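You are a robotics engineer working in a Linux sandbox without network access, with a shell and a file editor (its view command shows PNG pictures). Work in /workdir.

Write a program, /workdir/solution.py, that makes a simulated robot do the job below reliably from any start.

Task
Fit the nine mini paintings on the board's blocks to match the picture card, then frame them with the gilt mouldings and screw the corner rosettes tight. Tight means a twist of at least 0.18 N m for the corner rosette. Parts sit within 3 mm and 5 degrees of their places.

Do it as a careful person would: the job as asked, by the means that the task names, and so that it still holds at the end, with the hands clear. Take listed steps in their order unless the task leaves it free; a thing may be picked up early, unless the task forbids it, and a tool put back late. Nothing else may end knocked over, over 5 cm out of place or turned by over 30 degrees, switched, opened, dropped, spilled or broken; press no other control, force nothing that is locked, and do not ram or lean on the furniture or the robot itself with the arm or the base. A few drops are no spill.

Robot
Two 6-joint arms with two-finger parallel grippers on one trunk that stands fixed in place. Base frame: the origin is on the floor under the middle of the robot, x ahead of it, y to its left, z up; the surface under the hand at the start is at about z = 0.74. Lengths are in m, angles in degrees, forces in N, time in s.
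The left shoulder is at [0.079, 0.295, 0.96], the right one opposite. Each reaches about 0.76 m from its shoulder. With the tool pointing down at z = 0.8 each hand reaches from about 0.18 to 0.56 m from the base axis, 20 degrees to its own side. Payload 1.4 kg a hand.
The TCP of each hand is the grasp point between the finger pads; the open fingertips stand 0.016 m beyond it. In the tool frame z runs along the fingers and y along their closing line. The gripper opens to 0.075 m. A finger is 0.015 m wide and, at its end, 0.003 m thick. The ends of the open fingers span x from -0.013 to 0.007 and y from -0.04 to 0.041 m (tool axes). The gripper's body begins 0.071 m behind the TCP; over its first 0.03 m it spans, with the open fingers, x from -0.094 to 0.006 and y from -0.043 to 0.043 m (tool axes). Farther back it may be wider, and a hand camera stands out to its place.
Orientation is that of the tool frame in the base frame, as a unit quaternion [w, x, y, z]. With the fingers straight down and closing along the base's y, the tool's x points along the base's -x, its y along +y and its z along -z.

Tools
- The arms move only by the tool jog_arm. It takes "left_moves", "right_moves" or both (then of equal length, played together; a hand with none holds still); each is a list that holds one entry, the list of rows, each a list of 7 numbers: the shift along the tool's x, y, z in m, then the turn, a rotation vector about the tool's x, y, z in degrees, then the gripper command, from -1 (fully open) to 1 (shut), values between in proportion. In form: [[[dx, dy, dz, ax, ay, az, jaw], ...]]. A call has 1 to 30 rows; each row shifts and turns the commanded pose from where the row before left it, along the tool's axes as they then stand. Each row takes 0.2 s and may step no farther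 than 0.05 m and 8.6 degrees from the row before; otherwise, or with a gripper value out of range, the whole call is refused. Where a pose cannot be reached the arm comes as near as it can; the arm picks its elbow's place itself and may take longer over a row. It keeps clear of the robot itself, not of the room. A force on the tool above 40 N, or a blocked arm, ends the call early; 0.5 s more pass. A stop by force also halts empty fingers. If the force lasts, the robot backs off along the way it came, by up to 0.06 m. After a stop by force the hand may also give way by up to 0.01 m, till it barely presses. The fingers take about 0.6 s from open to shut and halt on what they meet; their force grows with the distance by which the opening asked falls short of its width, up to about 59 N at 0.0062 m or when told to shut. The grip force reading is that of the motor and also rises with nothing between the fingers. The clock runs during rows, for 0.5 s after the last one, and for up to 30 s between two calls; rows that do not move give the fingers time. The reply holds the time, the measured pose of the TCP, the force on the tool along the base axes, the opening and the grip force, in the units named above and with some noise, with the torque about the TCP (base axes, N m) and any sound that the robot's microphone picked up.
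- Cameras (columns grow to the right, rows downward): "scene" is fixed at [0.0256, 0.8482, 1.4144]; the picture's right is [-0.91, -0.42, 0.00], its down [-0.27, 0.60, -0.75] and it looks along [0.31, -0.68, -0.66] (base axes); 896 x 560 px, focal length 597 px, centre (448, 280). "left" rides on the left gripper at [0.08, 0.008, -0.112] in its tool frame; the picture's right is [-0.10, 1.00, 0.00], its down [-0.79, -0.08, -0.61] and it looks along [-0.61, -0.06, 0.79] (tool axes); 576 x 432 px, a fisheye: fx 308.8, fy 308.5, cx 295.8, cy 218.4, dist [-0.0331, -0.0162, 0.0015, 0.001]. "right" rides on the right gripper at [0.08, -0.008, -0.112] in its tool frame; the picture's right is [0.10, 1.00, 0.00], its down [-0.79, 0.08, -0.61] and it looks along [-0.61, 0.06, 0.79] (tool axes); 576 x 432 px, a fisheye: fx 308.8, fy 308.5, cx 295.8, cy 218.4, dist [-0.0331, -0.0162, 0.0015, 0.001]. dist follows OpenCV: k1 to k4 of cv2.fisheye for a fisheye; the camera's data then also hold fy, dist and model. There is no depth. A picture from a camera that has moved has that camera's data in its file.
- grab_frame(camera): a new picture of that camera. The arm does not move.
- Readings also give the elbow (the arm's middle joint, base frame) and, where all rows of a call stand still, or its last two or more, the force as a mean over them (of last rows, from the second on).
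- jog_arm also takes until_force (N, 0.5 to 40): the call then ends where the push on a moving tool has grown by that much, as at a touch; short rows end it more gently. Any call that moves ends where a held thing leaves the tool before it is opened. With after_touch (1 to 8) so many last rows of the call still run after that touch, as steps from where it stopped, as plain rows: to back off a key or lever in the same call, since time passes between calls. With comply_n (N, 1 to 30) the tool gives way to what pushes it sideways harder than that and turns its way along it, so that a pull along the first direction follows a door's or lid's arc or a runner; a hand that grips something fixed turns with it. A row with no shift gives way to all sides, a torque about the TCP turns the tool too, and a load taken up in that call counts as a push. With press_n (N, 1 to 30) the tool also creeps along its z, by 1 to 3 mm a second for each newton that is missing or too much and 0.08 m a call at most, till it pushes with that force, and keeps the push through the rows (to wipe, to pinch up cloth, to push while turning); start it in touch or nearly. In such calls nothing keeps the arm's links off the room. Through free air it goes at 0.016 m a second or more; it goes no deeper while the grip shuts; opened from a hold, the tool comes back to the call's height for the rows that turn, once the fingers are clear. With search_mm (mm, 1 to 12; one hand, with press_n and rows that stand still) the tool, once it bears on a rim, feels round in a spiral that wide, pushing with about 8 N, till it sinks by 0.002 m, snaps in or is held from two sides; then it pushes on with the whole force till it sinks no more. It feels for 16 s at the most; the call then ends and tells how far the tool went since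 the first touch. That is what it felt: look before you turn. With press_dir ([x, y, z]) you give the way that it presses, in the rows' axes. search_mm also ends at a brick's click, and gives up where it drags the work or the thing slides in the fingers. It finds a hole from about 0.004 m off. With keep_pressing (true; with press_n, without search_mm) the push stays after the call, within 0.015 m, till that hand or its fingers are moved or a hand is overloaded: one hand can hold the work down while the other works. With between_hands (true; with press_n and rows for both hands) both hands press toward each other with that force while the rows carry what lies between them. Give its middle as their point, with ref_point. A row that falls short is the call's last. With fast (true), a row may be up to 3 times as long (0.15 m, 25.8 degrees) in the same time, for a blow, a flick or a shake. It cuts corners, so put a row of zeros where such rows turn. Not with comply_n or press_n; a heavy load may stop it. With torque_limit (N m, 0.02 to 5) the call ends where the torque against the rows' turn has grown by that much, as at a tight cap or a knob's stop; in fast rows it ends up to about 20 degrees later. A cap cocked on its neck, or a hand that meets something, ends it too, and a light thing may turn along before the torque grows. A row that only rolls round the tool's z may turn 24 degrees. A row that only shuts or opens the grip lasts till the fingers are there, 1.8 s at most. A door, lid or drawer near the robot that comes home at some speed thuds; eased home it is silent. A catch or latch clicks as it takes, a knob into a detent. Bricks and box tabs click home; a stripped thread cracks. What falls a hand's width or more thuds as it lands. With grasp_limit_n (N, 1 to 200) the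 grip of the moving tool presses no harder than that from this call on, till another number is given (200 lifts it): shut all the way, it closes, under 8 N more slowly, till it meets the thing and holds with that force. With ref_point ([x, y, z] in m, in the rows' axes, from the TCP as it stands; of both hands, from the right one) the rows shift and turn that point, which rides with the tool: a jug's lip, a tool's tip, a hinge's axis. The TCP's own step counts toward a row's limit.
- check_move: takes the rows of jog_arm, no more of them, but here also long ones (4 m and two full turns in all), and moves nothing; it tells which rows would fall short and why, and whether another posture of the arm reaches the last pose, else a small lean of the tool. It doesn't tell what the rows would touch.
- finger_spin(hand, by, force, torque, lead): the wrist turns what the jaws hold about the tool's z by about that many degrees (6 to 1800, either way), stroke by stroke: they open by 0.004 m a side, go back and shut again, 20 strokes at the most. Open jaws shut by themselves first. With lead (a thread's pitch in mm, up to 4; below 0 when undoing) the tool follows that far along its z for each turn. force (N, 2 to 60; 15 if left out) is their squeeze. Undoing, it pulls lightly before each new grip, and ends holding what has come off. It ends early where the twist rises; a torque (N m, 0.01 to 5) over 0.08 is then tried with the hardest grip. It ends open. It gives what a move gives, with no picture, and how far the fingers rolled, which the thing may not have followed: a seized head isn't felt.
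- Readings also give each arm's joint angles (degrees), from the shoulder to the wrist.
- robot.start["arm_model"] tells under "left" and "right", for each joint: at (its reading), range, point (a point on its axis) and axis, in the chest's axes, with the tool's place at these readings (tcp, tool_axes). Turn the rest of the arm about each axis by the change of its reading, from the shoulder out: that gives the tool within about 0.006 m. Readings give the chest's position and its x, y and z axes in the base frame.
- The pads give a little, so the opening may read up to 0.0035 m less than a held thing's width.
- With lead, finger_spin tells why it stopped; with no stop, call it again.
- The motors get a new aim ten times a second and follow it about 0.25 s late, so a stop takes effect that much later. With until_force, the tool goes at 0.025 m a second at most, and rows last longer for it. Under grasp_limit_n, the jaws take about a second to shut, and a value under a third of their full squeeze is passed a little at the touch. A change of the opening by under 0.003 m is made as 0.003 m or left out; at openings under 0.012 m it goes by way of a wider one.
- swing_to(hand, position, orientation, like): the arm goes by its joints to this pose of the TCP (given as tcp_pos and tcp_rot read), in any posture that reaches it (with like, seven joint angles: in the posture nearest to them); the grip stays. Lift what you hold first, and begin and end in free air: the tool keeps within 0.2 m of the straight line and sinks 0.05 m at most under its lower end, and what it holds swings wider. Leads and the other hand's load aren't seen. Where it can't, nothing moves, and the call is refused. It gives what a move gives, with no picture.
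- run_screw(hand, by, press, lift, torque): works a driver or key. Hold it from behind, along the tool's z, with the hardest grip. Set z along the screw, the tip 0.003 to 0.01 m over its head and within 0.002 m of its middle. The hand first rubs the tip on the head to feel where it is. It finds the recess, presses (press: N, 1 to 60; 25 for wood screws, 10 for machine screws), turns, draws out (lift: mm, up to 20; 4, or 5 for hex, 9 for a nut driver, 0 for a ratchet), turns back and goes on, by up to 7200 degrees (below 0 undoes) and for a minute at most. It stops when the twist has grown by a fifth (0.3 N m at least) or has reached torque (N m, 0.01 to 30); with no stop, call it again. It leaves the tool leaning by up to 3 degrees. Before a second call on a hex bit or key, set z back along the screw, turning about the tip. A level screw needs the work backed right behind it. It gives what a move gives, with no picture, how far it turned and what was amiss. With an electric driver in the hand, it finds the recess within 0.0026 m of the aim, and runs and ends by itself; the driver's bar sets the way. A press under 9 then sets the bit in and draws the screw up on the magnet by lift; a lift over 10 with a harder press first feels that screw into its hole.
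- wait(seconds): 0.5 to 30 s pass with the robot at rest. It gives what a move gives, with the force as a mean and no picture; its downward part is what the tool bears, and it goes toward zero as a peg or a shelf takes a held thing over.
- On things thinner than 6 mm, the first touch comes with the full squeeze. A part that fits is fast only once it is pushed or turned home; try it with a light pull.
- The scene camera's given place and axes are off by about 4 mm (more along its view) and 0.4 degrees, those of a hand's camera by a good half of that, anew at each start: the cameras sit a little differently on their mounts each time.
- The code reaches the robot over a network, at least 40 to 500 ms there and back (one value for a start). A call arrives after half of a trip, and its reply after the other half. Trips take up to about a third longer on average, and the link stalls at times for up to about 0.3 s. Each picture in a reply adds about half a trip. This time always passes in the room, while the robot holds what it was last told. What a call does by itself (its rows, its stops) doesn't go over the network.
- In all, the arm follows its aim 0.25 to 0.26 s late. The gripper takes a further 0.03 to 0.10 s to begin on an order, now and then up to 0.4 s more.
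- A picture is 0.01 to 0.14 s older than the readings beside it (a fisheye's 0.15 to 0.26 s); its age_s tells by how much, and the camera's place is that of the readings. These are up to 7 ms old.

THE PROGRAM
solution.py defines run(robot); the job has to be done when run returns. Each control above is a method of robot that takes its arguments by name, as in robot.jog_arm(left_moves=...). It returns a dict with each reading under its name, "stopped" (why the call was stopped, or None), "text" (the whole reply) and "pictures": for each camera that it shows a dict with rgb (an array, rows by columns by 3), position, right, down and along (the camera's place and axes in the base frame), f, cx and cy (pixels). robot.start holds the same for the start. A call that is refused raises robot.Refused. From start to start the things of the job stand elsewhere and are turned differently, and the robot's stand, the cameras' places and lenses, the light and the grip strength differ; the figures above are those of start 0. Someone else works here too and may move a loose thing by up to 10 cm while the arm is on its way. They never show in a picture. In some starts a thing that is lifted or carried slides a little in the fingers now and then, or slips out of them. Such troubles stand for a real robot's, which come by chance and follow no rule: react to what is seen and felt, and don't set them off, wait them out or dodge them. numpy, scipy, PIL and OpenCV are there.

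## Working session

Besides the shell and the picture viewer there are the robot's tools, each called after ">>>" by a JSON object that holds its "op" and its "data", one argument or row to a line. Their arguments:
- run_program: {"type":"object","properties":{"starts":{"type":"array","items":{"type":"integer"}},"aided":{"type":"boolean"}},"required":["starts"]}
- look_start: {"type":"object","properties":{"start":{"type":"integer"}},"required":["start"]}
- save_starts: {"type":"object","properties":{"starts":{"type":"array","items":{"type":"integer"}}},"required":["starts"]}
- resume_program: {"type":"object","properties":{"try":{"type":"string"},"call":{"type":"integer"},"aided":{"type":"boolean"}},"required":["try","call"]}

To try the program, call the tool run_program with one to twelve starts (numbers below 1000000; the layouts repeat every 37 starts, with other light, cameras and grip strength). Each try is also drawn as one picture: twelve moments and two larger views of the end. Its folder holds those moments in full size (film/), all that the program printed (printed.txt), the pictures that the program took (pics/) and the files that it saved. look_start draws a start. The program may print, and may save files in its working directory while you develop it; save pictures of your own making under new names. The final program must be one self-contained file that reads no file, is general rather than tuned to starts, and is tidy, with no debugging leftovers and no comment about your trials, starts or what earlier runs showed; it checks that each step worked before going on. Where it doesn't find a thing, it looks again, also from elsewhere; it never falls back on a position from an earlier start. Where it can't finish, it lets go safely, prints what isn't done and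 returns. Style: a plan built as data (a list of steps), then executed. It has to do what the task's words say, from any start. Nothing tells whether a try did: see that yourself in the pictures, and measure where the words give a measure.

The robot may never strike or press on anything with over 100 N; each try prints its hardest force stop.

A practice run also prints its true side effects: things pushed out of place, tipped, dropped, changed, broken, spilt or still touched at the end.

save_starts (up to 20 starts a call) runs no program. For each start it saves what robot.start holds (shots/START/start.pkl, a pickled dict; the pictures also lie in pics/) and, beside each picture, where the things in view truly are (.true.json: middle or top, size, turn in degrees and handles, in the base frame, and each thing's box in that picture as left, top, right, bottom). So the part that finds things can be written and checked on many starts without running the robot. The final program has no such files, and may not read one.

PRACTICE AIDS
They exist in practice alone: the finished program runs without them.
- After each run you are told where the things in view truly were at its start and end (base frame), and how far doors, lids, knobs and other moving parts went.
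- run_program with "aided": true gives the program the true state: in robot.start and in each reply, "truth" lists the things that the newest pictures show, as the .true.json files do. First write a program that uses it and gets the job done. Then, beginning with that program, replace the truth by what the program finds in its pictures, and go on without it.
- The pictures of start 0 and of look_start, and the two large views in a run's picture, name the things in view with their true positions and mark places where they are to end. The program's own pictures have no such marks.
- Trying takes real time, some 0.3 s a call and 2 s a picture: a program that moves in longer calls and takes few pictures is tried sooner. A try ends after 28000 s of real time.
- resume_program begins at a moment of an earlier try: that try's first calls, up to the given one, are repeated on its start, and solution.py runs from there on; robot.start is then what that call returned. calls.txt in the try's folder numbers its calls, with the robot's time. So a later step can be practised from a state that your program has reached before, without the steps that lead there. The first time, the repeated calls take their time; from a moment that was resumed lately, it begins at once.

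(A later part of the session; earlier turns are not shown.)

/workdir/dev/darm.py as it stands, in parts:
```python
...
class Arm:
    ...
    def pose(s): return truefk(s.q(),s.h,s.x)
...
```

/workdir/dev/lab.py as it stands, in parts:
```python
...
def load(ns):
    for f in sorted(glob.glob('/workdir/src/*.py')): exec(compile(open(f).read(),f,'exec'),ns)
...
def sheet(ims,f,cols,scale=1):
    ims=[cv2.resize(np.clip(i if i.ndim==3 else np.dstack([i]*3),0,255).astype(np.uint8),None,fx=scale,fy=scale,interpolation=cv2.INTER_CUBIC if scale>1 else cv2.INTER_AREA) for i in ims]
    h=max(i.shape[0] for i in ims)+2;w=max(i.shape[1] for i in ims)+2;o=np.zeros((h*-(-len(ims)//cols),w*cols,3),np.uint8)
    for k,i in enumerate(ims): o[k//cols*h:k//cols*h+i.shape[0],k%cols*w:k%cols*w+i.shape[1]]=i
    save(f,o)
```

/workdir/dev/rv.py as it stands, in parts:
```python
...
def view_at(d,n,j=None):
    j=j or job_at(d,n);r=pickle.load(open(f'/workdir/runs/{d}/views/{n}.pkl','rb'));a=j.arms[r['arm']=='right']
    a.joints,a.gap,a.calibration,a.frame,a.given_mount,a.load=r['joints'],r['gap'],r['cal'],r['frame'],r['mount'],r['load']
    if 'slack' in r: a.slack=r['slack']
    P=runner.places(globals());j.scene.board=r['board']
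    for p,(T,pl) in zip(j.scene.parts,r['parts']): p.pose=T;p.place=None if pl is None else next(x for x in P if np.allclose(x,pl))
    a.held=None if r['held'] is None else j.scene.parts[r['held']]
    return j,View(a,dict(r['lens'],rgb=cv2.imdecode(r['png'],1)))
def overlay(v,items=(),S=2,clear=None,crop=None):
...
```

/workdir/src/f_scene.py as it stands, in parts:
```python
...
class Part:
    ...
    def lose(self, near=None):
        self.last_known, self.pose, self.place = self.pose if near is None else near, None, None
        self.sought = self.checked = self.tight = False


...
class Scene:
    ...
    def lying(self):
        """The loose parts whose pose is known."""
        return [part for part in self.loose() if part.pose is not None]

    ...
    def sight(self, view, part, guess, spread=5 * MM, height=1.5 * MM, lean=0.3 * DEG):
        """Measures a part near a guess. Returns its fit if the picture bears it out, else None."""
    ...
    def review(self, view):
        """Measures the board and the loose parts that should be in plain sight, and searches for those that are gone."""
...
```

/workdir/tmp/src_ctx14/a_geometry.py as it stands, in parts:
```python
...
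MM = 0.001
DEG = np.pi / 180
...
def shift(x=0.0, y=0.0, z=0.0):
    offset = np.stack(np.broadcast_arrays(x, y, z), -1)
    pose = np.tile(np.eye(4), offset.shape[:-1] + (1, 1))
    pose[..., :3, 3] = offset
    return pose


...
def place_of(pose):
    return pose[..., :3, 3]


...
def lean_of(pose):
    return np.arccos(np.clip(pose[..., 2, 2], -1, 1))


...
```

```bash
cd /workdir; grep -n "def search_parts" -A 22 tmp/src_ctx14/f_scene.py; cat dev/t_pp.py; cat dev/t_pd.py; cat src/c_shapes.py
```

```text
332:    def search_parts(self, views, parts, anyhow=False):
333-        """Searches views for parts that lie flat on the table, or anyhow on top of something."""
334-        level, height, lean = (TABLE + 0.02, 5 * MM, 8 * DEG) if anyhow else (TABLE, 1.5 * MM, 0.3 * DEG)
335-        for kind, least in product((PAINTING, MOULDING, ROSETTE), (0.55, 0.3)):
336-            for view in views:
337-                wanted = [part for part in parts if part.kind is kind and part.pose is None]
338-                models = wanted if kind is PAINTING else wanted[:1]
339-                middle = place_of(view.camera) - 0.5 * (view.camera[2, 3] - TABLE) * view.hand[:3, 2] / view.hand[2, 2]
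340-                matches = search(view, [model.pattern() for model in models], shift(*middle[:2], level + 0.01), (0.26, 0.26),
341-                                 np.multiply(kind.yaws, DEG), 1 if kind is PAINTING else 6, self.unhidden(view)) if models else []
342-                for score, index, pose in matches:
343-                    part = wanted[index] if kind is PAINTING else next((part for part in wanted if part.pose is None), None)
344-                    if part and score > least and not self.taken(pose, kind) and (anyhow or not self.over_board(pose)):
345-                        guess = pose @ shift(z=-0.01)
346-                        found = self.identify(view, part, self.resting(view, part, guess) if anyhow else guess, height, lean)
347-                        if found and not self.taken(found.pose, kind) and (anyhow or not self.overlaps_board(part, found.pose)):
348-                            part.pose = found.pose
349-                            self.refine(views, part, height, lean)
350-
351-    def review(self, view):
352-        """Measures the board and the loose parts that should be in plain sight, and searches for those that are gone."""
353-        if view.shows(place_of(self.board)[None]).all() and view.steepness(self.board) > 0.5:
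354-            self.sight_board(view, 6 * MM)
import sys,os
from rv import *
EP=pickle.load(open('/workdir/tmp/ep.pkl','rb'))
for i in map(int,sys.argv[1].split(',')):
    e=EP[i];c=np.array(e['t']['centre']);b=np.array(e['b']['centre']);o=[]
    for n in e['ns'][:8]:
        j,v=view_at(e['run'],n);S=j.scene
        for p in S.lying():
            if norm((place_of(p.pose)-c)[:2])<.03: p.lose()
        lost=S.lost();S.review(v)
        f=[(p.pose,p.face_down) for p in lost if p.pose is not None]
        o.append(' '.join('%s l%.0f%s'%(np.round((place_of(T@shift(z=.006))-place_of(S.board)-(c-(b[0],b[1],.74)))/MM).astype(int),lean_of(T)/DEG,'D'*d) for T,d in f) or '-')
    print(i,'tilt',e['t']['tilt'],' | '.join(o))
import sys,os
from rv import *
import rv
EP=pickle.load(open('/workdir/tmp/ep.pkl','rb'));ims=[]
for a in sys.argv[1].split(','):
    i,n=map(int,a.split(':'));e=EP[i];c=np.array(e['t']['centre']);b=np.array(e['b']['centre'])
    j,v=view_at(e['run'],n);S=j.scene;S.sight_board(v,6*MM);c=c-(b[0],b[1],.74)+place_of(S.board)
    for p in S.lying():
        if norm((place_of(p.pose)-c)[:2])<.03: p.lose()
    print(a,'tilt',e['t']['tilt'],'lost',[S.parts.index(p) for p in S.lost()])
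    for p in S.lost():
        if p.kind is not PAINTING: continue
        p.face_down=False
        middle = place_of(v.camera) - 0.5 * (v.camera[2, 3] - TABLE) * v.hand[:3, 2] / v.hand[2, 2]
        (sc,_,pose),=search(v,[p.pattern()],shift(*middle[:2],TABLE+.03),(.26,.26),np.multiply(PAINTING.yaws,DEG),1,S.unhidden(v))
        g=S.resting(v,p,pose@shift(z=-.01));print('  score %.2f'%sc,'guess',np.round((place_of(g@shift(z=.006))-c)/MM),'lean %.0f'%(lean_of(g)/DEG))
        best=None
        for ang in range(0,90,15):
            f=S.sight(v,p,g@turn(Z,ang*DEG),4*MM,5*MM,8*DEG)
            if f:
                L=likeness(v,f.pose,[p.front[0].colour]).max();print('    ',ang,np.round((place_of(f.pose@shift(z=.006))-c)/MM),'lean %.0f'%(lean_of(f.pose)/DEG),f.count,'%.2f'%f.support,'like %.2f'%L)
        ims.append(overlay(v,[(p.shape,g)],2.5,crop=(c,70)))
sheet(ims,'/workdir/tmp/a.png',5)
# --------------------------------------------------------------------------------------- shapes
# Each thing's frame lies under its middle, with z up. A shape is a list of upright prisms.

BLUE, WOOD, DARK, BLOCK = (105, 135, 165), (175, 120, 70), (62, 52, 45), (225, 165, 100)
GOLD, RED, WHITE, PALE, GREY = (165, 120, 42), (150, 30, 35), (225, 215, 195), (170, 160, 140), (130, 135, 140)
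BOARD_HALF, BOARD_TOP, MAT_HALF, MAT_TOP = 0.127, 0.012, 0.1025, 0.0159
BLOCK_HALF, BLOCK_TOP, BLOCK_PITCH = 0.0144, 0.0228, 0.066
STUD_OUT, STUD_TOP = 0.1147, 0.0335
TILE_HALF, TILE_PITCH = 0.027, 0.071
CELLS = list(product((1, 0, -1), repeat=2))


@dataclass
class Prism:
    """An outline (counter-clockwise) between two heights, in a colour on a ground. Without a ground the
    colour is a picture, and the edges may show as any step of colour. A dark side shows its upper
    edge as well as its lower one. Heights, ground and darkness may be given side by side."""
    outline: np.ndarray
    bottom: object
    top: object
    colour: object
    ground: object
    spacing: float = 4 * MM
    dark_sides: object = False

    @cached_property
    def rim(self):
        """Points along the outline, the outward direction at each, and the number of its side."""
        points, outward, sides = [], [], []
        for side, (start, end) in enumerate(zip(self.outline, np.roll(self.outline, -1, 0))):
            count = max(1, round(norm(end - start) / self.spacing))
            inset = (count > 4) * np.linspace(0.3, -0.3, count)
            points.extend(start + (end - start) * ((np.arange(count) + 0.5 + inset) / count)[:, None])
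            outward.extend([unit(end - start) @ [[0, -1, 0], [1, 0, 0]]] * count)
            sides.extend([side] * count)
        return np.array(points), np.array(outward), np.array(sides)

    @cached_property
    def hull(self):
        points = np.vstack([self.outline, self.rim[0][::3]])
        return np.vstack([np.c_[points, np.full(len(points), z)] for z in (np.min(self.bottom), np.max(self.top))])

    def covers(self, points, margin=0.0):
        """Whether these points (x, y) lie within the outline, widened by a margin."""
        outward = unit(np.roll(self.outline, -1, 0) - self.outline) @ [[0, -1], [1, 0]]
        return (points @ outward.T < (self.outline * outward).sum(1) + margin).all(-1)

    def moved(self, pose):
        return replace(self, outline=self.outline @ pose[:2, :2].T + pose[:2, 3],
                       bottom=np.add(self.bottom, pose[2, 3]), top=np.add(self.top, pose[2, 3]))


def box(half_x, half_y=None, x=0.0, y=0.0):
    return np.array([(1, 1), (-1, 1), (-1, -1), (1, -1)]) * (half_x, half_y or half_x) + (x, y)


def disc(radius, sides):
    angles = np.arange(sides) * 2 * np.pi / sides
    return np.c_[np.cos(angles), np.sin(angles)] * radius


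def painting_shape(art):
    return [Prism(box(0.0251), 0, 0.012, art, None, 2 * MM, True)]


BOARD = [Prism(box(BOARD_HALF), 0.003, BOARD_TOP, WOOD, BLUE, 7 * MM),
         Prism(box(MAT_HALF), 0.0128, MAT_TOP, DARK, WOOD, 6 * MM),
         *(Prism(box(BLOCK_HALF, None, i * BLOCK_PITCH, j * BLOCK_PITCH), BLOCK_TOP, BLOCK_TOP, BLOCK, DARK)
           for i, j in CELLS)]
STUDS = [Prism(box(0.007, None, x, y), BOARD_TOP, STUD_TOP, GREY, WOOD) for x, y in box(STUD_OUT)]
MOULDING_SHAPE = [Prism(np.array([(126.5, 11.9), (-126.5, 11.9), (-102.7, -11.9), (102.7, -11.9)]) * MM,
                        0, (0.013, 0.0125, 0.012, 0.0125), GOLD, BLUE, 3 * MM, (False, True, False, True))]
MOULDING_ENDS = np.array([(-0.1, 0, 0), (0.1, 0, 0)])
MITRES = [replace(MOULDING_SHAPE[0], ground=(GOLD, BLUE, GOLD, BLUE), spacing=1.5 * MM, dark_sides=False)]
LAID_MOULDING = [replace(MOULDING_SHAPE[0], bottom=(-0.009, 0, MAT_TOP - BOARD_TOP, 0), ground=(BLUE, GOLD, DARK, GOLD))]
OUTER_EDGE, INNER_EDGE = ([replace(LAID_MOULDING[0], ground=ground)] for ground in ((BLUE, GOLD, GOLD, GOLD), (GOLD, GOLD, DARK, GOLD)))
ROSETTE_SHAPE = [Prism(disc(0.016, 48), 0, 0.0093, GOLD, BLUE), Prism(disc(0.0049, 16), 0.0122, 0.0126, RED, GOLD)]
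SET_ROSETTE = [replace(ROSETTE_SHAPE[0], ground=GOLD)]
GEM = [replace(ROSETTE_SHAPE[1], outline=disc(0.0049, 32))]
CARD = [Prism(box(0.1365), 0, 0, GOLD, WHITE, 10 * MM), Prism(box(0.1106), 0, 0, DARK, GOLD, 8 * MM),
        *(Prism(box(TILE_HALF, None, i * TILE_PITCH, j * TILE_PITCH), 0, 0, GREY, DARK, 8 * MM) for i, j in CELLS)]
CARD_SHEET = np.c_[box(0.215, 0.154, 0.06), np.zeros(4)]
CARD_STAND = turn(X, 60 * DEG) @ shift(0, 0.153)
FINGERTIP = np.array([(0, 38.0), (7, 35.7), (12, 42.7), (0, 40.5)]) * MM
FINGERTIPS = [Prism(outline, 0, 0, (45, 42, 40), GREY, 0.7 * MM) for outline in (FINGERTIP, FINGERTIP[::-1] * (1, -1))]
FINGERTIP_PLANE = shift(-0.0035) @ turn(Y, -QUARTER)


@dataclass(eq=False)
class Kind:
    """A kind of part: its width between the fingers, how far above its foot the fingertips hold it,
    the hand's greatest tilt when fitting it, how the hand may stand to it (degrees) and where along it,
    how the hand may roll about the fingers, the part's turns that look different, and the way (x, z) along
    which the fingertips draw it over its edge."""
    name: str
    width: float
    depth: float
    most_tilt: float
    headings: tuple
    offsets: tuple = (0,)
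    rolls: tuple = (0,)
    yaws: tuple = (0,)
    flip: object = None

    @cached_property
    def grips(self):
        """The heading, offset, roll and tilt of each grasp."""
        return np.array(list(product(self.headings, self.offsets, self.rolls, TILTS))).T

    @cached_property
    def grasps(self):
        """The hand's pose on the part in each grasp."""
        heading, offset, roll, tilt = self.grips
        return turn(Z, heading * DEG) @ stance(offset, 0, self.depth + PINCH, 0, tilt) @ upright(0, 0, -PINCH, roll * DEG)


TILTS = (-25, -15, 0, 10, 20, 30, 40, 47)
PINCH = 3 * MM
THINNEST = 7 * MM  # fingers that close farther hold nothing
PAINTING = Kind("painting", 0.05, 3 * MM, 20, (0, 90, 180, 270), yaws=tuple(range(0, 360, 15)),
                flip=np.array([(50, 35), (30, 15), (-20, 9.5)]) * MM)
MOULDING = Kind("moulding", 0.024, 7 * MM, 30, (0, 180), (-0.08, -0.055, 0, 0.055, 0.08), yaws=tuple(range(0, 180, 4)),
                flip=[(0.126 + 0.2 * np.cos(angle), 0.2 * np.sin(angle)) for angle in np.arange(72, 178, 15) * DEG])
ROSETTE = Kind("rosette", 0.032, 2.5 * MM, 10, (0,), flip=np.array([(39, 26), (19, 6), (-16, 3)]) * MM)
NUDGE = replace(MOULDING, width=0, depth=3 * MM, offsets=(0,))
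FINGER = Kind("finger", 0, 1 * MM, 47, tuple(range(0, 360, 15)), rolls=(-90, 0, 90))
MIDDLE_BLOCK = replace(PAINTING, name="board", width=2 * BLOCK_HALF, depth=MAT_TOP + 2 * MM)
MIDDLE_PAINTING = replace(PAINTING, name="board", depth=MAT_TOP + 4 * MM)

BACKS = {PAINTING: [*painting_shape(np.full((9, 9, 3), WHITE, np.float32)), Prism(box(0.015), 0.012, 0.012, np.full((9, 9, 3), PALE, np.float32), None)],
         ROSETTE: [Prism(disc(0.016, 48), 0.0033, 0.0126, GOLD, BLUE), Prism(disc(0.0028, 12), 0.0126, 0.0126, DARK, GOLD)]}

# Where the parts belong, in the board's frame; the top of the card's picture points away from the robot.
PAINTING_PLACES = [upright(row * BLOCK_PITCH, column * BLOCK_PITCH, MAT_TOP, -QUARTER) for row, column in CELLS]
MOULDING_PLACES = [turn(Z, quarters * QUARTER) @ shift(0, STUD_OUT, BOARD_TOP) for quarters in (3, 0, 2, 1)]
# Clockwise: a rosette that is being tightened drags out the moulding on its other side, which the one before then holds.
ROSETTE_PLACES = [shift(x, y, STUD_TOP) for y, x in box(STUD_OUT)]
PLACES = {PAINTING: PAINTING_PLACES, MOULDING: MOULDING_PLACES, ROSETTE: ROSETTE_PLACES}
SUNK = -2 * MM  # a rosette's height over its place once it has slipped onto its stud


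def finger_points(gap, side):
    """Points whose hull hides as much of a hand camera's picture as one finger does."""
    return np.array([(-0.0035, 0, 0), (0.0035, 0, 0), (-0.0035, 0.003, 0), (0.0035, 0.003, 0), (-0.003, 0.02, 0.055),
                     (0.004, 0, 0.072), (0.004, 0.033, 0.071), (0.06, 0, 0.072), (0.06, 0.025, 0.072)]
                    ) * (1, side, 1) + (0, side * gap / 2, 0)


def palm_points(gap):
    half = max(0.045, gap / 2 + 0.022)
    return np.array(list(product((0.004, 0.096), (-half, half), (0.072, 0.125))))


def hand_cloud(gap):
    """Points all over the fingers, the gripper's body and the camera, in the hand's frame."""
    tip = np.array([(-3.5, 0, 0), (3.5, 0, 0), (-3.5, 3, 0), (3.5, 3, 0)]) * MM
    root = np.array([(4, 0, 72), (60, 0, 72), (-3, 28, 72), (75, 25, 72)]) * MM
    finger = np.vstack([tip + (root - tip) * share for share in (0, 0.07, 0.15, 0.25, 0.4, 0.6, 0.8, 1)]) + (0, gap / 2, 0)
    body = list(product((0.004, 0.05, 0.096), (-0.06, 0, 0.06), (0.072, 0.1, 0.125)))
    camera = np.vstack([np.eye(3), -np.eye(3)]) * 0.016 + (-0.0775, 0, 0.128)
    return np.vstack([finger, finger * (1, -1, 1), body, camera, [(-0.03, 0, 0.125), (0.13, 0, 0.2)]])
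```

```bash
cd /workdir; cat dev/rv.py; cat dev/lab.py | head -40; cat src/b_arm.py
```

```text
"""replay helpers for traced runs"""
import sys; sys.path.insert(0,'/workdir/dev')
from lab import *
load(globals())
import runner
WANT_WP=False
START=pickle.load(open('/workdir/shots/0/start.pkl','rb'))
class Rb: start=START
def calls(d):
    f=open(f'/workdir/runs/{d}/calls.pkl','rb');o=[]
    while True:
        try: o.append(pickle.load(f))
        except EOFError: return o
def fmt(T): return np.round(step_of(T)/([MM]*3+[DEG]*3),1)
def job_at(d,n):
    import os
    ks=sorted(int(f[:-4]) for f in os.listdir(f'/workdir/runs/{d}/ck') if f.endswith('pkl'));k=max([x for x in ks if x<=n] or ks[:1])
    j=Job(Rb);runner.restore(globals(),j,pickle.load(open(f'/workdir/runs/{d}/ck/{k}.pkl','rb')));return j
def view_at(d,n,j=None):
    j=j or job_at(d,n);r=pickle.load(open(f'/workdir/runs/{d}/views/{n}.pkl','rb'));a=j.arms[r['arm']=='right']
    a.joints,a.gap,a.calibration,a.frame,a.given_mount,a.load=r['joints'],r['gap'],r['cal'],r['frame'],r['mount'],r['load']
    if 'slack' in r: a.slack=r['slack']
    P=runner.places(globals());j.scene.board=r['board']
    for p,(T,pl) in zip(j.scene.parts,r['parts']): p.pose=T;p.place=None if pl is None else next(x for x in P if np.allclose(x,pl))
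    a.held=None if r['held'] is None else j.scene.parts[r['held']]
    return j,View(a,dict(r['lens'],rgb=cv2.imdecode(r['png'],1)))
def overlay(v,items=(),S=2,clear=None,crop=None):
    im=cv2.resize(v.lens['rgb'],None,fx=S,fy=S,interpolation=cv2.INTER_CUBIC)
    cs,_=cv2.findContours(cv2.resize(v.clear if clear is None else clear,None,fx=S,fy=S),cv2.RETR_LIST,cv2.CHAIN_APPROX_NONE);cv2.drawContours(im,cs,-1,(255,0,255),1)
    for sh,T in items:
        P=visible_edges(sh,apply(inv(T),place_of(v.camera)))[0]
        for u in (v.pixels(apply(T,P))+.5)*S-.5: cv2.circle(im,tuple(np.round(u*16).astype(int)),12,(0,255,0),-1,cv2.LINE_AA,4)
    if crop is not None:
        c=np.round(v.pixels(np.array(crop[0]))*S).astype(int);h=int(crop[1]*S);im=cv2.copyMakeBorder(im,h,h,h,h,0);c=np.clip(c,0,[int(576*S),int(432*S)]);im=im[c[1]:c[1]+2*h,c[0]:c[0]+2*h]
    return im
def show(d,ns,cols=2,S=1.3,crop=None):
    ims=[]
    for n in ns:
        j,v=view_at(d,n);it=[(BOARD+j.scene.shape_of(j.scene.fitted()),j.scene.board)]+[(p.shape,p.pose) for p in j.scene.loose() if p.pose is not None]
        if v.arm.held: it.append((v.arm.held.shape,v.hand@v.arm.load))
        im=overlay(v,it,S,crop=crop and (place_of(v.hand),crop));cv2.putText(im,str(n),(5,20),0,.7,(255,255,0),2);ims.append(im)
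    sheet(ims,'/workdir/tmp/a.png',cols)
def probe_im(v,shape,T,clear,S=3,win=2.5):
    p=Probes(v,shape,T,clear,8);off,st=p.nearest(win);P,O,_=visible_edges(shape,apply(inv(T),place_of(v.camera)));U=v.pixels(apply(T,P))
    im=cv2.resize(v.lens['rgb'],None,fx=S,fy=S,interpolation=cv2.INTER_CUBIC)
    for u,o,s,ok in zip(U,off,st,p.usable):
        if ok: cv2.circle(im,tuple(np.round(((u+.5)*S-.5)*16).astype(int)),16,(0,255,0) if abs(o)<1 and s>.4 else (255,0,0) if s<=.4 else (0,255,255) if o>0 else (255,0,255),-1,cv2.LINE_AA,4)
    U=U[p.usable];lo=np.maximum((U.min(0)-15)*S,0).astype(int);hi=((U.max(0)+15)*S).astype(int);return im[lo[1]:hi[1],lo[0]:hi[0]]
if __name__=='__main__':
    a=sys.argv;show(a[1],[int(x) for x in a[2].split(',')],int(a[3]) if len(a)>3 else 2,float(a[4]) if len(a)>4 else 1.3,int(a[5]) if len(a)>5 else None)
"""dev helpers: load src modules into one namespace, record and replay logs"""
import glob,os,pickle,time,sys,json
import numpy as np, cv2
np.set_printoptions(precision=2,suppress=True,linewidth=190)
def source(): return '\n\n'.join(open(f).read() for f in sorted(glob.glob('/workdir/src/*.py')))
def load(ns):
    for f in sorted(glob.glob('/workdir/src/*.py')): exec(compile(open(f).read(),f,'exec'),ns)
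class Rec:
    def __init__(s,robot):
        s.robot=robot;s.start=robot.start;s.Refused=robot.Refused;s.log=[('start',{},robot.start,0)];s.last=robot.start;s.t0=time.time();s.truth=robot.start.get('truth')
    def __getattr__(s,name):
        if name.startswith('__'): raise AttributeError(name)
        def f(**k):
            t=time.time();r=getattr(s.robot,name)(**k);rr=dict(r)
            if 'pictures' in r: rr['pictures']={c:dict(p,rgb=None,png=cv2.imencode('.png',p['rgb'])[1]) for c,p in r['pictures'].items()}
            s.log.append((name,k,rr,time.time()-t))
            if 'left_tcp_pos' in r: s.last=r
            if 'truth' in r and name=='grab_frame': s.truth=r['truth']
            return r
        return f
    def save(s): pickle.dump(s.log,open('log.pkl','wb'))
def readlog(d):
    L=pickle.load(open(f'/workdir/runs/{d}/log.pkl' if '/' not in d else d,'rb'))
    for e in L:
        for p in e[2].get('pictures',{}).values():
            if p['rgb'] is None: p['rgb']=cv2.imdecode(p['png'],1)
    return L
def save(f,im): cv2.imwrite(f,np.ascontiguousarray(np.clip(im,0,255).astype(np.uint8)[...,::-1] if im.ndim==3 else np.clip(im,0,255).astype(np.uint8)))
def sheet(ims,f,cols,scale=1):
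    ims=[cv2.resize(np.clip(i if i.ndim==3 else np.dstack([i]*3),0,255).astype(np.uint8),None,fx=scale,fy=scale,interpolation=cv2.INTER_CUBIC if scale>1 else cv2.INTER_AREA) for i in ims]
    h=max(i.shape[0] for i in ims)+2;w=max(i.shape[1] for i in ims)+2;o=np.zeros((h*-(-len(ims)//cols),w*cols,3),np.uint8)
    for k,i in enumerate(ims): o[k//cols*h:k//cols*h+i.shape[0],k%cols*w:k%cols*w+i.shape[1]]=i
    save(f,o)
# ----------------------------------------------------------------------------------------- arms
# A hand's frame lies between the ends of the fingers: z runs up the fingers, y along their
# closing line and x away from the hand's camera.

SHOULDER_OUT, UPPER_ARM, FOREARM_OUT, FOREARM, WRIST = 0.02, 0.264, -0.06, 0.245, 0.074
KINK = np.arctan2(-FOREARM_OUT, FOREARM)
WRIST_TO_TCP = shift(0.044, 0, 0.1664)
TCP_TO_HAND = shift(0.0025, 0, 0.016) @ turn(Y, np.pi)
JOINT_LOW = np.array([-100, -85, 20, -84, -84, -114]) * DEG
JOINT_HIGH = np.array([100, 114, 168, 84, 84, 114]) * DEG
BACKLASH = np.array([0.145, 0.058, 0.056, 0.02, 0.07, 0.048]) * DEG
FRICTION_LAG = np.array([0.08, 0.64, 0.32, 0.12, 0.2, 0.17]) * DEG + BACKLASH
STEADY_ELBOW, ELBOW_STEP = 35 * DEG, 7 * DEG  # a straighter elbow sways, and a faster one falls behind
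FULLY_OPEN = 0.075
FLEX = 0.15 * MM  # how far the fingertips give for each newton, unseen by the motors
# How far off a calibration may be: six joints, the base's place and lean, the camera's mount.
CALIBRATION_SPREAD = np.array([3 * DEG] * 6 + [0.03, 0.03, 6 * MM] + [0.5 * DEG] * 2 + [1.5 * MM] * 3 + [0.3 * DEG] * 3)
USUAL_POSTURE = np.array([0, 35, 85, 60, 0, 0]) * DEG  # here the fingertips lie within millimetres of where they are read


def camera_pose(picture):
    return rigid(np.array([picture[axis] for axis in ("right", "down", "along")]).T, picture["position"])


class Arm:
    """One arm: its calibrated kinematics, and moves that make up for the friction of its joints."""

    def __init__(self, robot, name):
        self.robot, self.name = robot, name
        self.side = 1 if name == "left" else -1
        self.base = shift(0.06, 0.3 * self.side, 0.96)
        self.calibration, self.frame = np.zeros(len(CALIBRATION_SPREAD)), np.eye(4)
        self.joints, self.sag = np.zeros(6), np.zeros(6)
        self.read(robot.start)
        self.aim = self.motors
        self.given_mount = inv(self.tcp_at(self.motors) @ TCP_TO_HAND) @ camera_pose(robot.start["pictures"][name])
        self.opening = FULLY_OPEN
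        self.fingertips = self.held = self.load = None

    def tcp_at(self, joints):
        """Where the motors put the TCP at these joint angles."""
        q = np.moveaxis(joints, -1, 0)
        return (self.base @ turn(Z, q[0]) @ shift(SHOULDER_OUT) @ turn(Y, q[1]) @ shift(z=UPPER_ARM)
                @ turn(Y, q[2]) @ shift(FOREARM_OUT, 0, FOREARM) @ turn(Y, q[3]) @ shift(z=WRIST)
                @ turn(X, q[4]) @ turn(Z, q[5]) @ WRIST_TO_TCP)

    def base_error(self):
        return self.frame @ self.base @ motion(np.append(self.calibration[6:11], 0)) @ inv(self.base)

    def hand_at(self, joints):
        """Where the hand truly is at these joint readings."""
        return self.base_error() @ self.tcp_at(joints + self.calibration[:6]) @ TCP_TO_HAND

    def mount(self):
        return shift(*self.calibration[11:14]) @ self.given_mount @ motion(np.r_[0, 0, 0, self.calibration[14:]])

    def solve(self, hand, limit=JOINT_LOW[2] - KINK):
        """Joint readings for hand poses, and how much reach is to spare (below 0: it falls short)."""
        wrist = inv(self.base_error() @ self.base) @ hand @ inv(WRIST_TO_TCP @ TCP_TO_HAND)
        x, y, z = np.moveaxis(place_of(wrist), -1, 0)
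        swing = np.arctan2(y, x)
        axes = turn(Z, -swing) @ wrist
        pitch = np.arctan2(axes[..., 0, 2], axes[..., 2, 2]) % (2 * np.pi)
        sway = -np.arcsin(np.clip(axes[..., 1, 2], -1, 1))
        roll = np.arctan2(axes[..., 1, 0], axes[..., 1, 1])
        out = np.hypot(x, y) - SHOULDER_OUT - WRIST * np.sin(pitch)
        up = z - WRIST * np.cos(pitch)
        lower = np.hypot(FOREARM_OUT, FOREARM)
        longest = UPPER_ARM ** 2 + lower ** 2 + 2 * UPPER_ARM * lower * np.cos(limit)
        spare = np.sqrt(np.maximum(longest - up ** 2, 0)) - out
        out = out + np.minimum(spare, 0)
        bend = np.arccos(np.clip((out ** 2 + up ** 2 - UPPER_ARM ** 2 - lower ** 2) / (2 * UPPER_ARM * lower), -1, 1))
        shoulder = np.arctan2(out, up) - np.arctan2(lower * np.sin(bend), UPPER_ARM + lower * np.cos(bend))
        joints = np.stack([swing, shoulder, bend + KINK, pitch - shoulder - bend - KINK, sway, roll], -1)
        return joints - self.calibration[:6], spare

    def reaches(self, hand, margin=0.0):
        """Whether the hand can take these poses, with some length and angle to spare."""
        joints, spare = self.solve(hand)
        room = np.minimum(joints - JOINT_LOW, JOINT_HIGH - joints)[..., [0, 1, 3, 4, 5]].min(-1)
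        return (spare >= margin) & (room >= margin * 5) & (joints[..., 2] <= JOINT_HIGH[2])

    def meets_body(self, hands, points):
        """Whether these points of the hand come too near the robot's platform or the arm's own column."""
        nominal = self.tcp_at(self.solve(hands)[0]) @ TCP_TO_HAND
        x, y, z = np.moveaxis(np.concatenate([apply(nominal, points), apply(hands, points) + (0.01, 0, 0.01)], -2), -1, 0)
        return ((x < 0.176) & (abs(y) < 0.46) & (z < 0.875) | (np.hypot(x - 0.06, abs(y) - 0.3) < 0.085)).any(-1)

    def read(self, reply):
        """Takes in a reply; the TCP's reading refines the coarser joint readings."""
        self.posture = list(reply[self.name + "_joint angles"])
        angles, sign = np.array(self.posture) * DEG, -self.side
        joints = np.array([sign * angles[0], angles[1], angles[3], angles[4],
                           sign * (angles[5] - QUARTER), sign * angles[6]])
        w, *xyz = reply[self.name + "_tcp_rot"]
        tcp = rigid(Rotation.from_quat([*xyz, w]).as_matrix(), reply[self.name + "_tcp_pos"])
        errors = step_of(inv(tcp) @ self.tcp_at(joints + np.vstack([np.zeros(6), np.eye(6) * 1e-5])))
        errors /= [0.1 * MM] * 3 + [0.06 * DEG] * 3
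        slopes = np.vstack([(errors[1:] - errors[0]).T / 1e-5, np.eye(6) / (0.04 * DEG)])
        self.set_motors(joints - np.linalg.lstsq(slopes, np.append(errors[0], np.zeros(6)), rcond=None)[0])
        self.gap = reply[self.name + "_gripper_width"]
        self.force = np.array(reply[self.name + "_wrist_force"])
        self.torque = np.array(reply[self.name + "_ft_torque"])

    def read_camera(self, picture):
        """Takes in the camera's place that comes with a picture: it is newer than the last reply."""
        hand = self.base_error() @ camera_pose(picture) @ inv(self.given_mount)
        self.set_motors(self.solve(hand, limit=0)[0] + self.calibration[:6])

    def set_motors(self, angles):
        """The joints trail their motors by the play in their gears."""
        self.motors, self.joints = angles, np.clip(self.joints, angles - BACKLASH, angles + BACKLASH)

    @property
    def hand(self):
        return self.hand_at(self.joints)

    def pause(self, seconds):
        self.read(self.robot.wait(seconds=seconds))

    def send(self, aims, **options):
        """Plays joint aims as rows of jog_arm. Returns why it stopped early, or None."""
        jaw = float(np.clip(1 - 2 * self.opening / FULLY_OPEN, -1, 1))
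        for first in range(0, len(aims), 30):
            chunk = np.vstack([self.aim, aims[first:first + 30]])
            tcps = self.tcp_at(chunk)
            steps = step_of(inv(tcps[:-1]) @ tcps[1:]) / ([1] * 3 + [DEG] * 3)
            fast = norm(steps[:, :3], axis=1).max() > 0.049 or norm(steps[:, 3:], axis=1).max() > 8.5
            reply = self.robot.jog_arm(**{self.name + "_moves": [[[*row, jaw] for row in steps.tolist()]]},
                                       **options, **({"fast": True} if fast else {}))
            self.read(reply)
            stopped = reply["stopped"] or next((key for key in reply if "out of reach" in key), None)
            self.aim = chunk[-1]
            if stopped:
                self.pause(0.5)
                self.aim = self.motors
                return stopped
        return None

    def follow(self, path, rest=1, free=True, **options):
        """Follows joint angles; each aim leads its joint by the lag that friction and weight cause.
        In free air, the lag that remains corrects the guess of what the weight does."""
        path = np.vstack([self.joints, path])
        way = np.clip((self.aim - self.joints - self.sag) / FRICTION_LAG, -1, 1)
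        aims = []
        for before, joints in zip(path, path[1:]):
            way = np.clip(way + (joints - before) / (0.05 * DEG), -1, 1)
            aims.append(np.clip(joints + self.sag + way * FRICTION_LAG, JOINT_LOW - 3 * DEG, JOINT_HIGH + 3 * DEG))
            if free:
                self.joints = np.clip(self.joints, joints - 0.5 * DEG, joints + 0.5 * DEG)
        stopped = self.send(np.array(aims + aims[-1:] * rest), **options)
        if stopped:
            raise Setback(stopped)
        if free and self.joints[2] > STEADY_ELBOW:
            lag = self.aim - self.joints
            moved = (self.joints - path[0]) * way > 0.05 * DEG
            sag = np.where(moved, (self.sag + lag - way * FRICTION_LAG) / 2, self.sag)
            self.sag = np.clip(np.clip(sag, lag - 1.3 * FRICTION_LAG, lag + 1.3 * FRICTION_LAG), -2 * DEG, 2 * DEG)

    def route(self, waypoints, stride=0.045, start=None):
        """Joint angles along straight lines through hand poses; the roll keeps within its range, the elbow within its speed."""
        path = [self.joints if start is None else self.solve(start)[0]]
        for goal in waypoints:
            joints = np.array([path[-1], self.solve(goal)[0]])
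            ends = self.hand_at(joints)
            angles = Rotation.from_matrix(ends[:, :3, :3]).as_euler("ZYX")
            angles[:, 0] = joints[:, 0] - joints[:, 5] + wrap(angles[:, 0] - joints[:, 0] + joints[:, 5])
            count = 1 + int(max(norm(np.diff(place_of(ends), axis=0)) / stride, norm(np.diff(angles, axis=0)) / (15 * DEG)))
            yaw, pitch, roll = np.linspace(*angles, count + 1)[1:].T
            poses = upright(*np.linspace(*place_of(ends), count + 1)[1:].T, yaw) @ turn(Y, pitch) @ turn(X, roll)
            path.extend(np.clip(self.solve(poses)[0], JOINT_LOW - DEG, JOINT_HIGH + DEG))
        path = np.array(path)
        rows = np.r_[0, np.cumsum(1 + abs(np.diff(path[:, 2])) // ELBOW_STEP)]
        return np.stack([np.interp(np.arange(1, rows[-1] + 1), rows, angles) for angles in path.T], 1)

    def go(self, *waypoints, stride=0.045, **options):
        self.follow(self.route(waypoints, stride), **options)

    def settle(self, goal, within, tries=3):
        """Corrects small errors until the fingertips are at the goal, within a distance or one for each axis."""
        for _ in range(tries):
            error = step_of(inv(goal) @ self.hand)
            if norm(error[:3] / within) < 1 and norm(error[3:]) < np.max(within) * 20:
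                break
            self.go(goal)

    def haul(self, goal, within):
        """Drags something heavy over the table, hardly pressing down and never lifting. Each further step adds to the aim what
        the joints lack, so that the hand keeps its lean against the drag. It ends early where the grip slips or the load sticks."""
        gap, highest = self.gap, self.hand[2, 3] + 1 * MM
        for count in range(40):
            (x, y, _), yaw = place_of(self.hand) - place_of(goal), yaw_of(self.hand @ inv(goal))
            to_go = max(np.hypot(x, y), abs(yaw) / 6)
            if to_go < within or self.gap < gap - 4 * MM or self.hand[2, 3] > highest + 3 * MM or norm(self.force) > 20:
                break
            x, y, yaw = np.multiply((x, y, yaw), max(1 - 9 * MM / to_go, 0))
            height = min(self.hand[2, 3] + (self.force[Z] - 1) * 0.7 * MM, highest)
            near = upright(goal[0, 3] + x, goal[1, 3] + y, height, yaw) @ shift(*-place_of(goal)) @ goal
            if count == 0:
                self.go(shift(z=-2 * MM) @ near, stride=3 * MM, rest=2, free=False)
            else:
                self.send(self.aim + np.outer((0.33, 0.67, 1, 1, 1), self.solve(near)[0] - self.joints))
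        self.go(self.hand, free=False)

    def grip(self, opening, **options):
        self.opening = opening
        self.send(np.array([self.aim] * 2), **options)

    def reset_aim(self):
        """Sets the aim outright to where the arm is: many small steps, or a stop, shift it by an unknown amount."""
        aim = self.joints
        tcp = self.tcp_at(aim)
        *xyz, w = Rotation.from_matrix(tcp[:3, :3]).as_quat().tolist()
        with suppress(self.robot.Refused):
            self.read(self.robot.swing_to(hand=self.name, position=place_of(tcp).tolist(), orientation=[w, *xyz], like=self.posture))
            self.aim, self.sag = aim, np.zeros(6)
```

```bash
cd /workdir/dev; cat > t_fd.py <<'E'
import sys,os
from rv import *
EP=pickle.load(open('/workdir/tmp/ep.pkl','rb'));ims=[]
for i,k in((59,0),(68,0),(59,1),(68,1),(67,0)):
    e=EP[i];c=np.array(e['t']['centre']);b=np.array(e['b']['centre']);n=e['ns'][k]
    j,v=view_at(e['run'],n);S=j.scene
    for p in S.lying():
        if norm((place_of(p.pose)-c)[:2])<.03: p.lose()
    lost=S.lost();t=time.time();S.review(v)
    for p in lost:
        if p.pose is not None:
            print(i,n,p.face_down,np.round((place_of(p.pose@shift(z=.006))-place_of(S.board)-(c-(b[0],b[1],.74)))/MM),'lean %.0f'%(lean_of(p.pose)/DEG),'tilt',e['t']['tilt'],'%.1fs'%(time.time()-t))
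            f=S.sight(v,p,p.pose,1*MM,1*MM,1*DEG);print('   ',f and (f.count,f.support))
            ims.append(overlay(v,[(p.shape,p.pose)],3,crop=(place_of(p.pose),60)))
sheet(ims,'/workdir/tmp/a.png',3)
E
python t_fd.py
```

```text
59 531 False [ 41. -43. -10.] lean 1 tilt 18 13.9s
    (138, np.float64(0.92))
59 531 True [130.   4. -27.] lean 14 tilt 18 14.0s
    (50, np.float64(0.7352941176470589))
68 282 True [-137.  -79.  -10.] lean 26 tilt 8 7.7s
    (139, np.float64(0.7637362637362637))
59 533 False [ 43. -41. -12.] lean 0 tilt 18 12.9s
    (125, np.float64(0.9057971014492754))
68 284 False [-0.  0.  1.] lean 8 tilt 8 1.7s
    (140, np.float64(0.9333333333333333))
67 138 False [ 3. 12. -7.] lean 19 tilt 19 2.0s
    (111, np.float64(0.9652173913043478))
```

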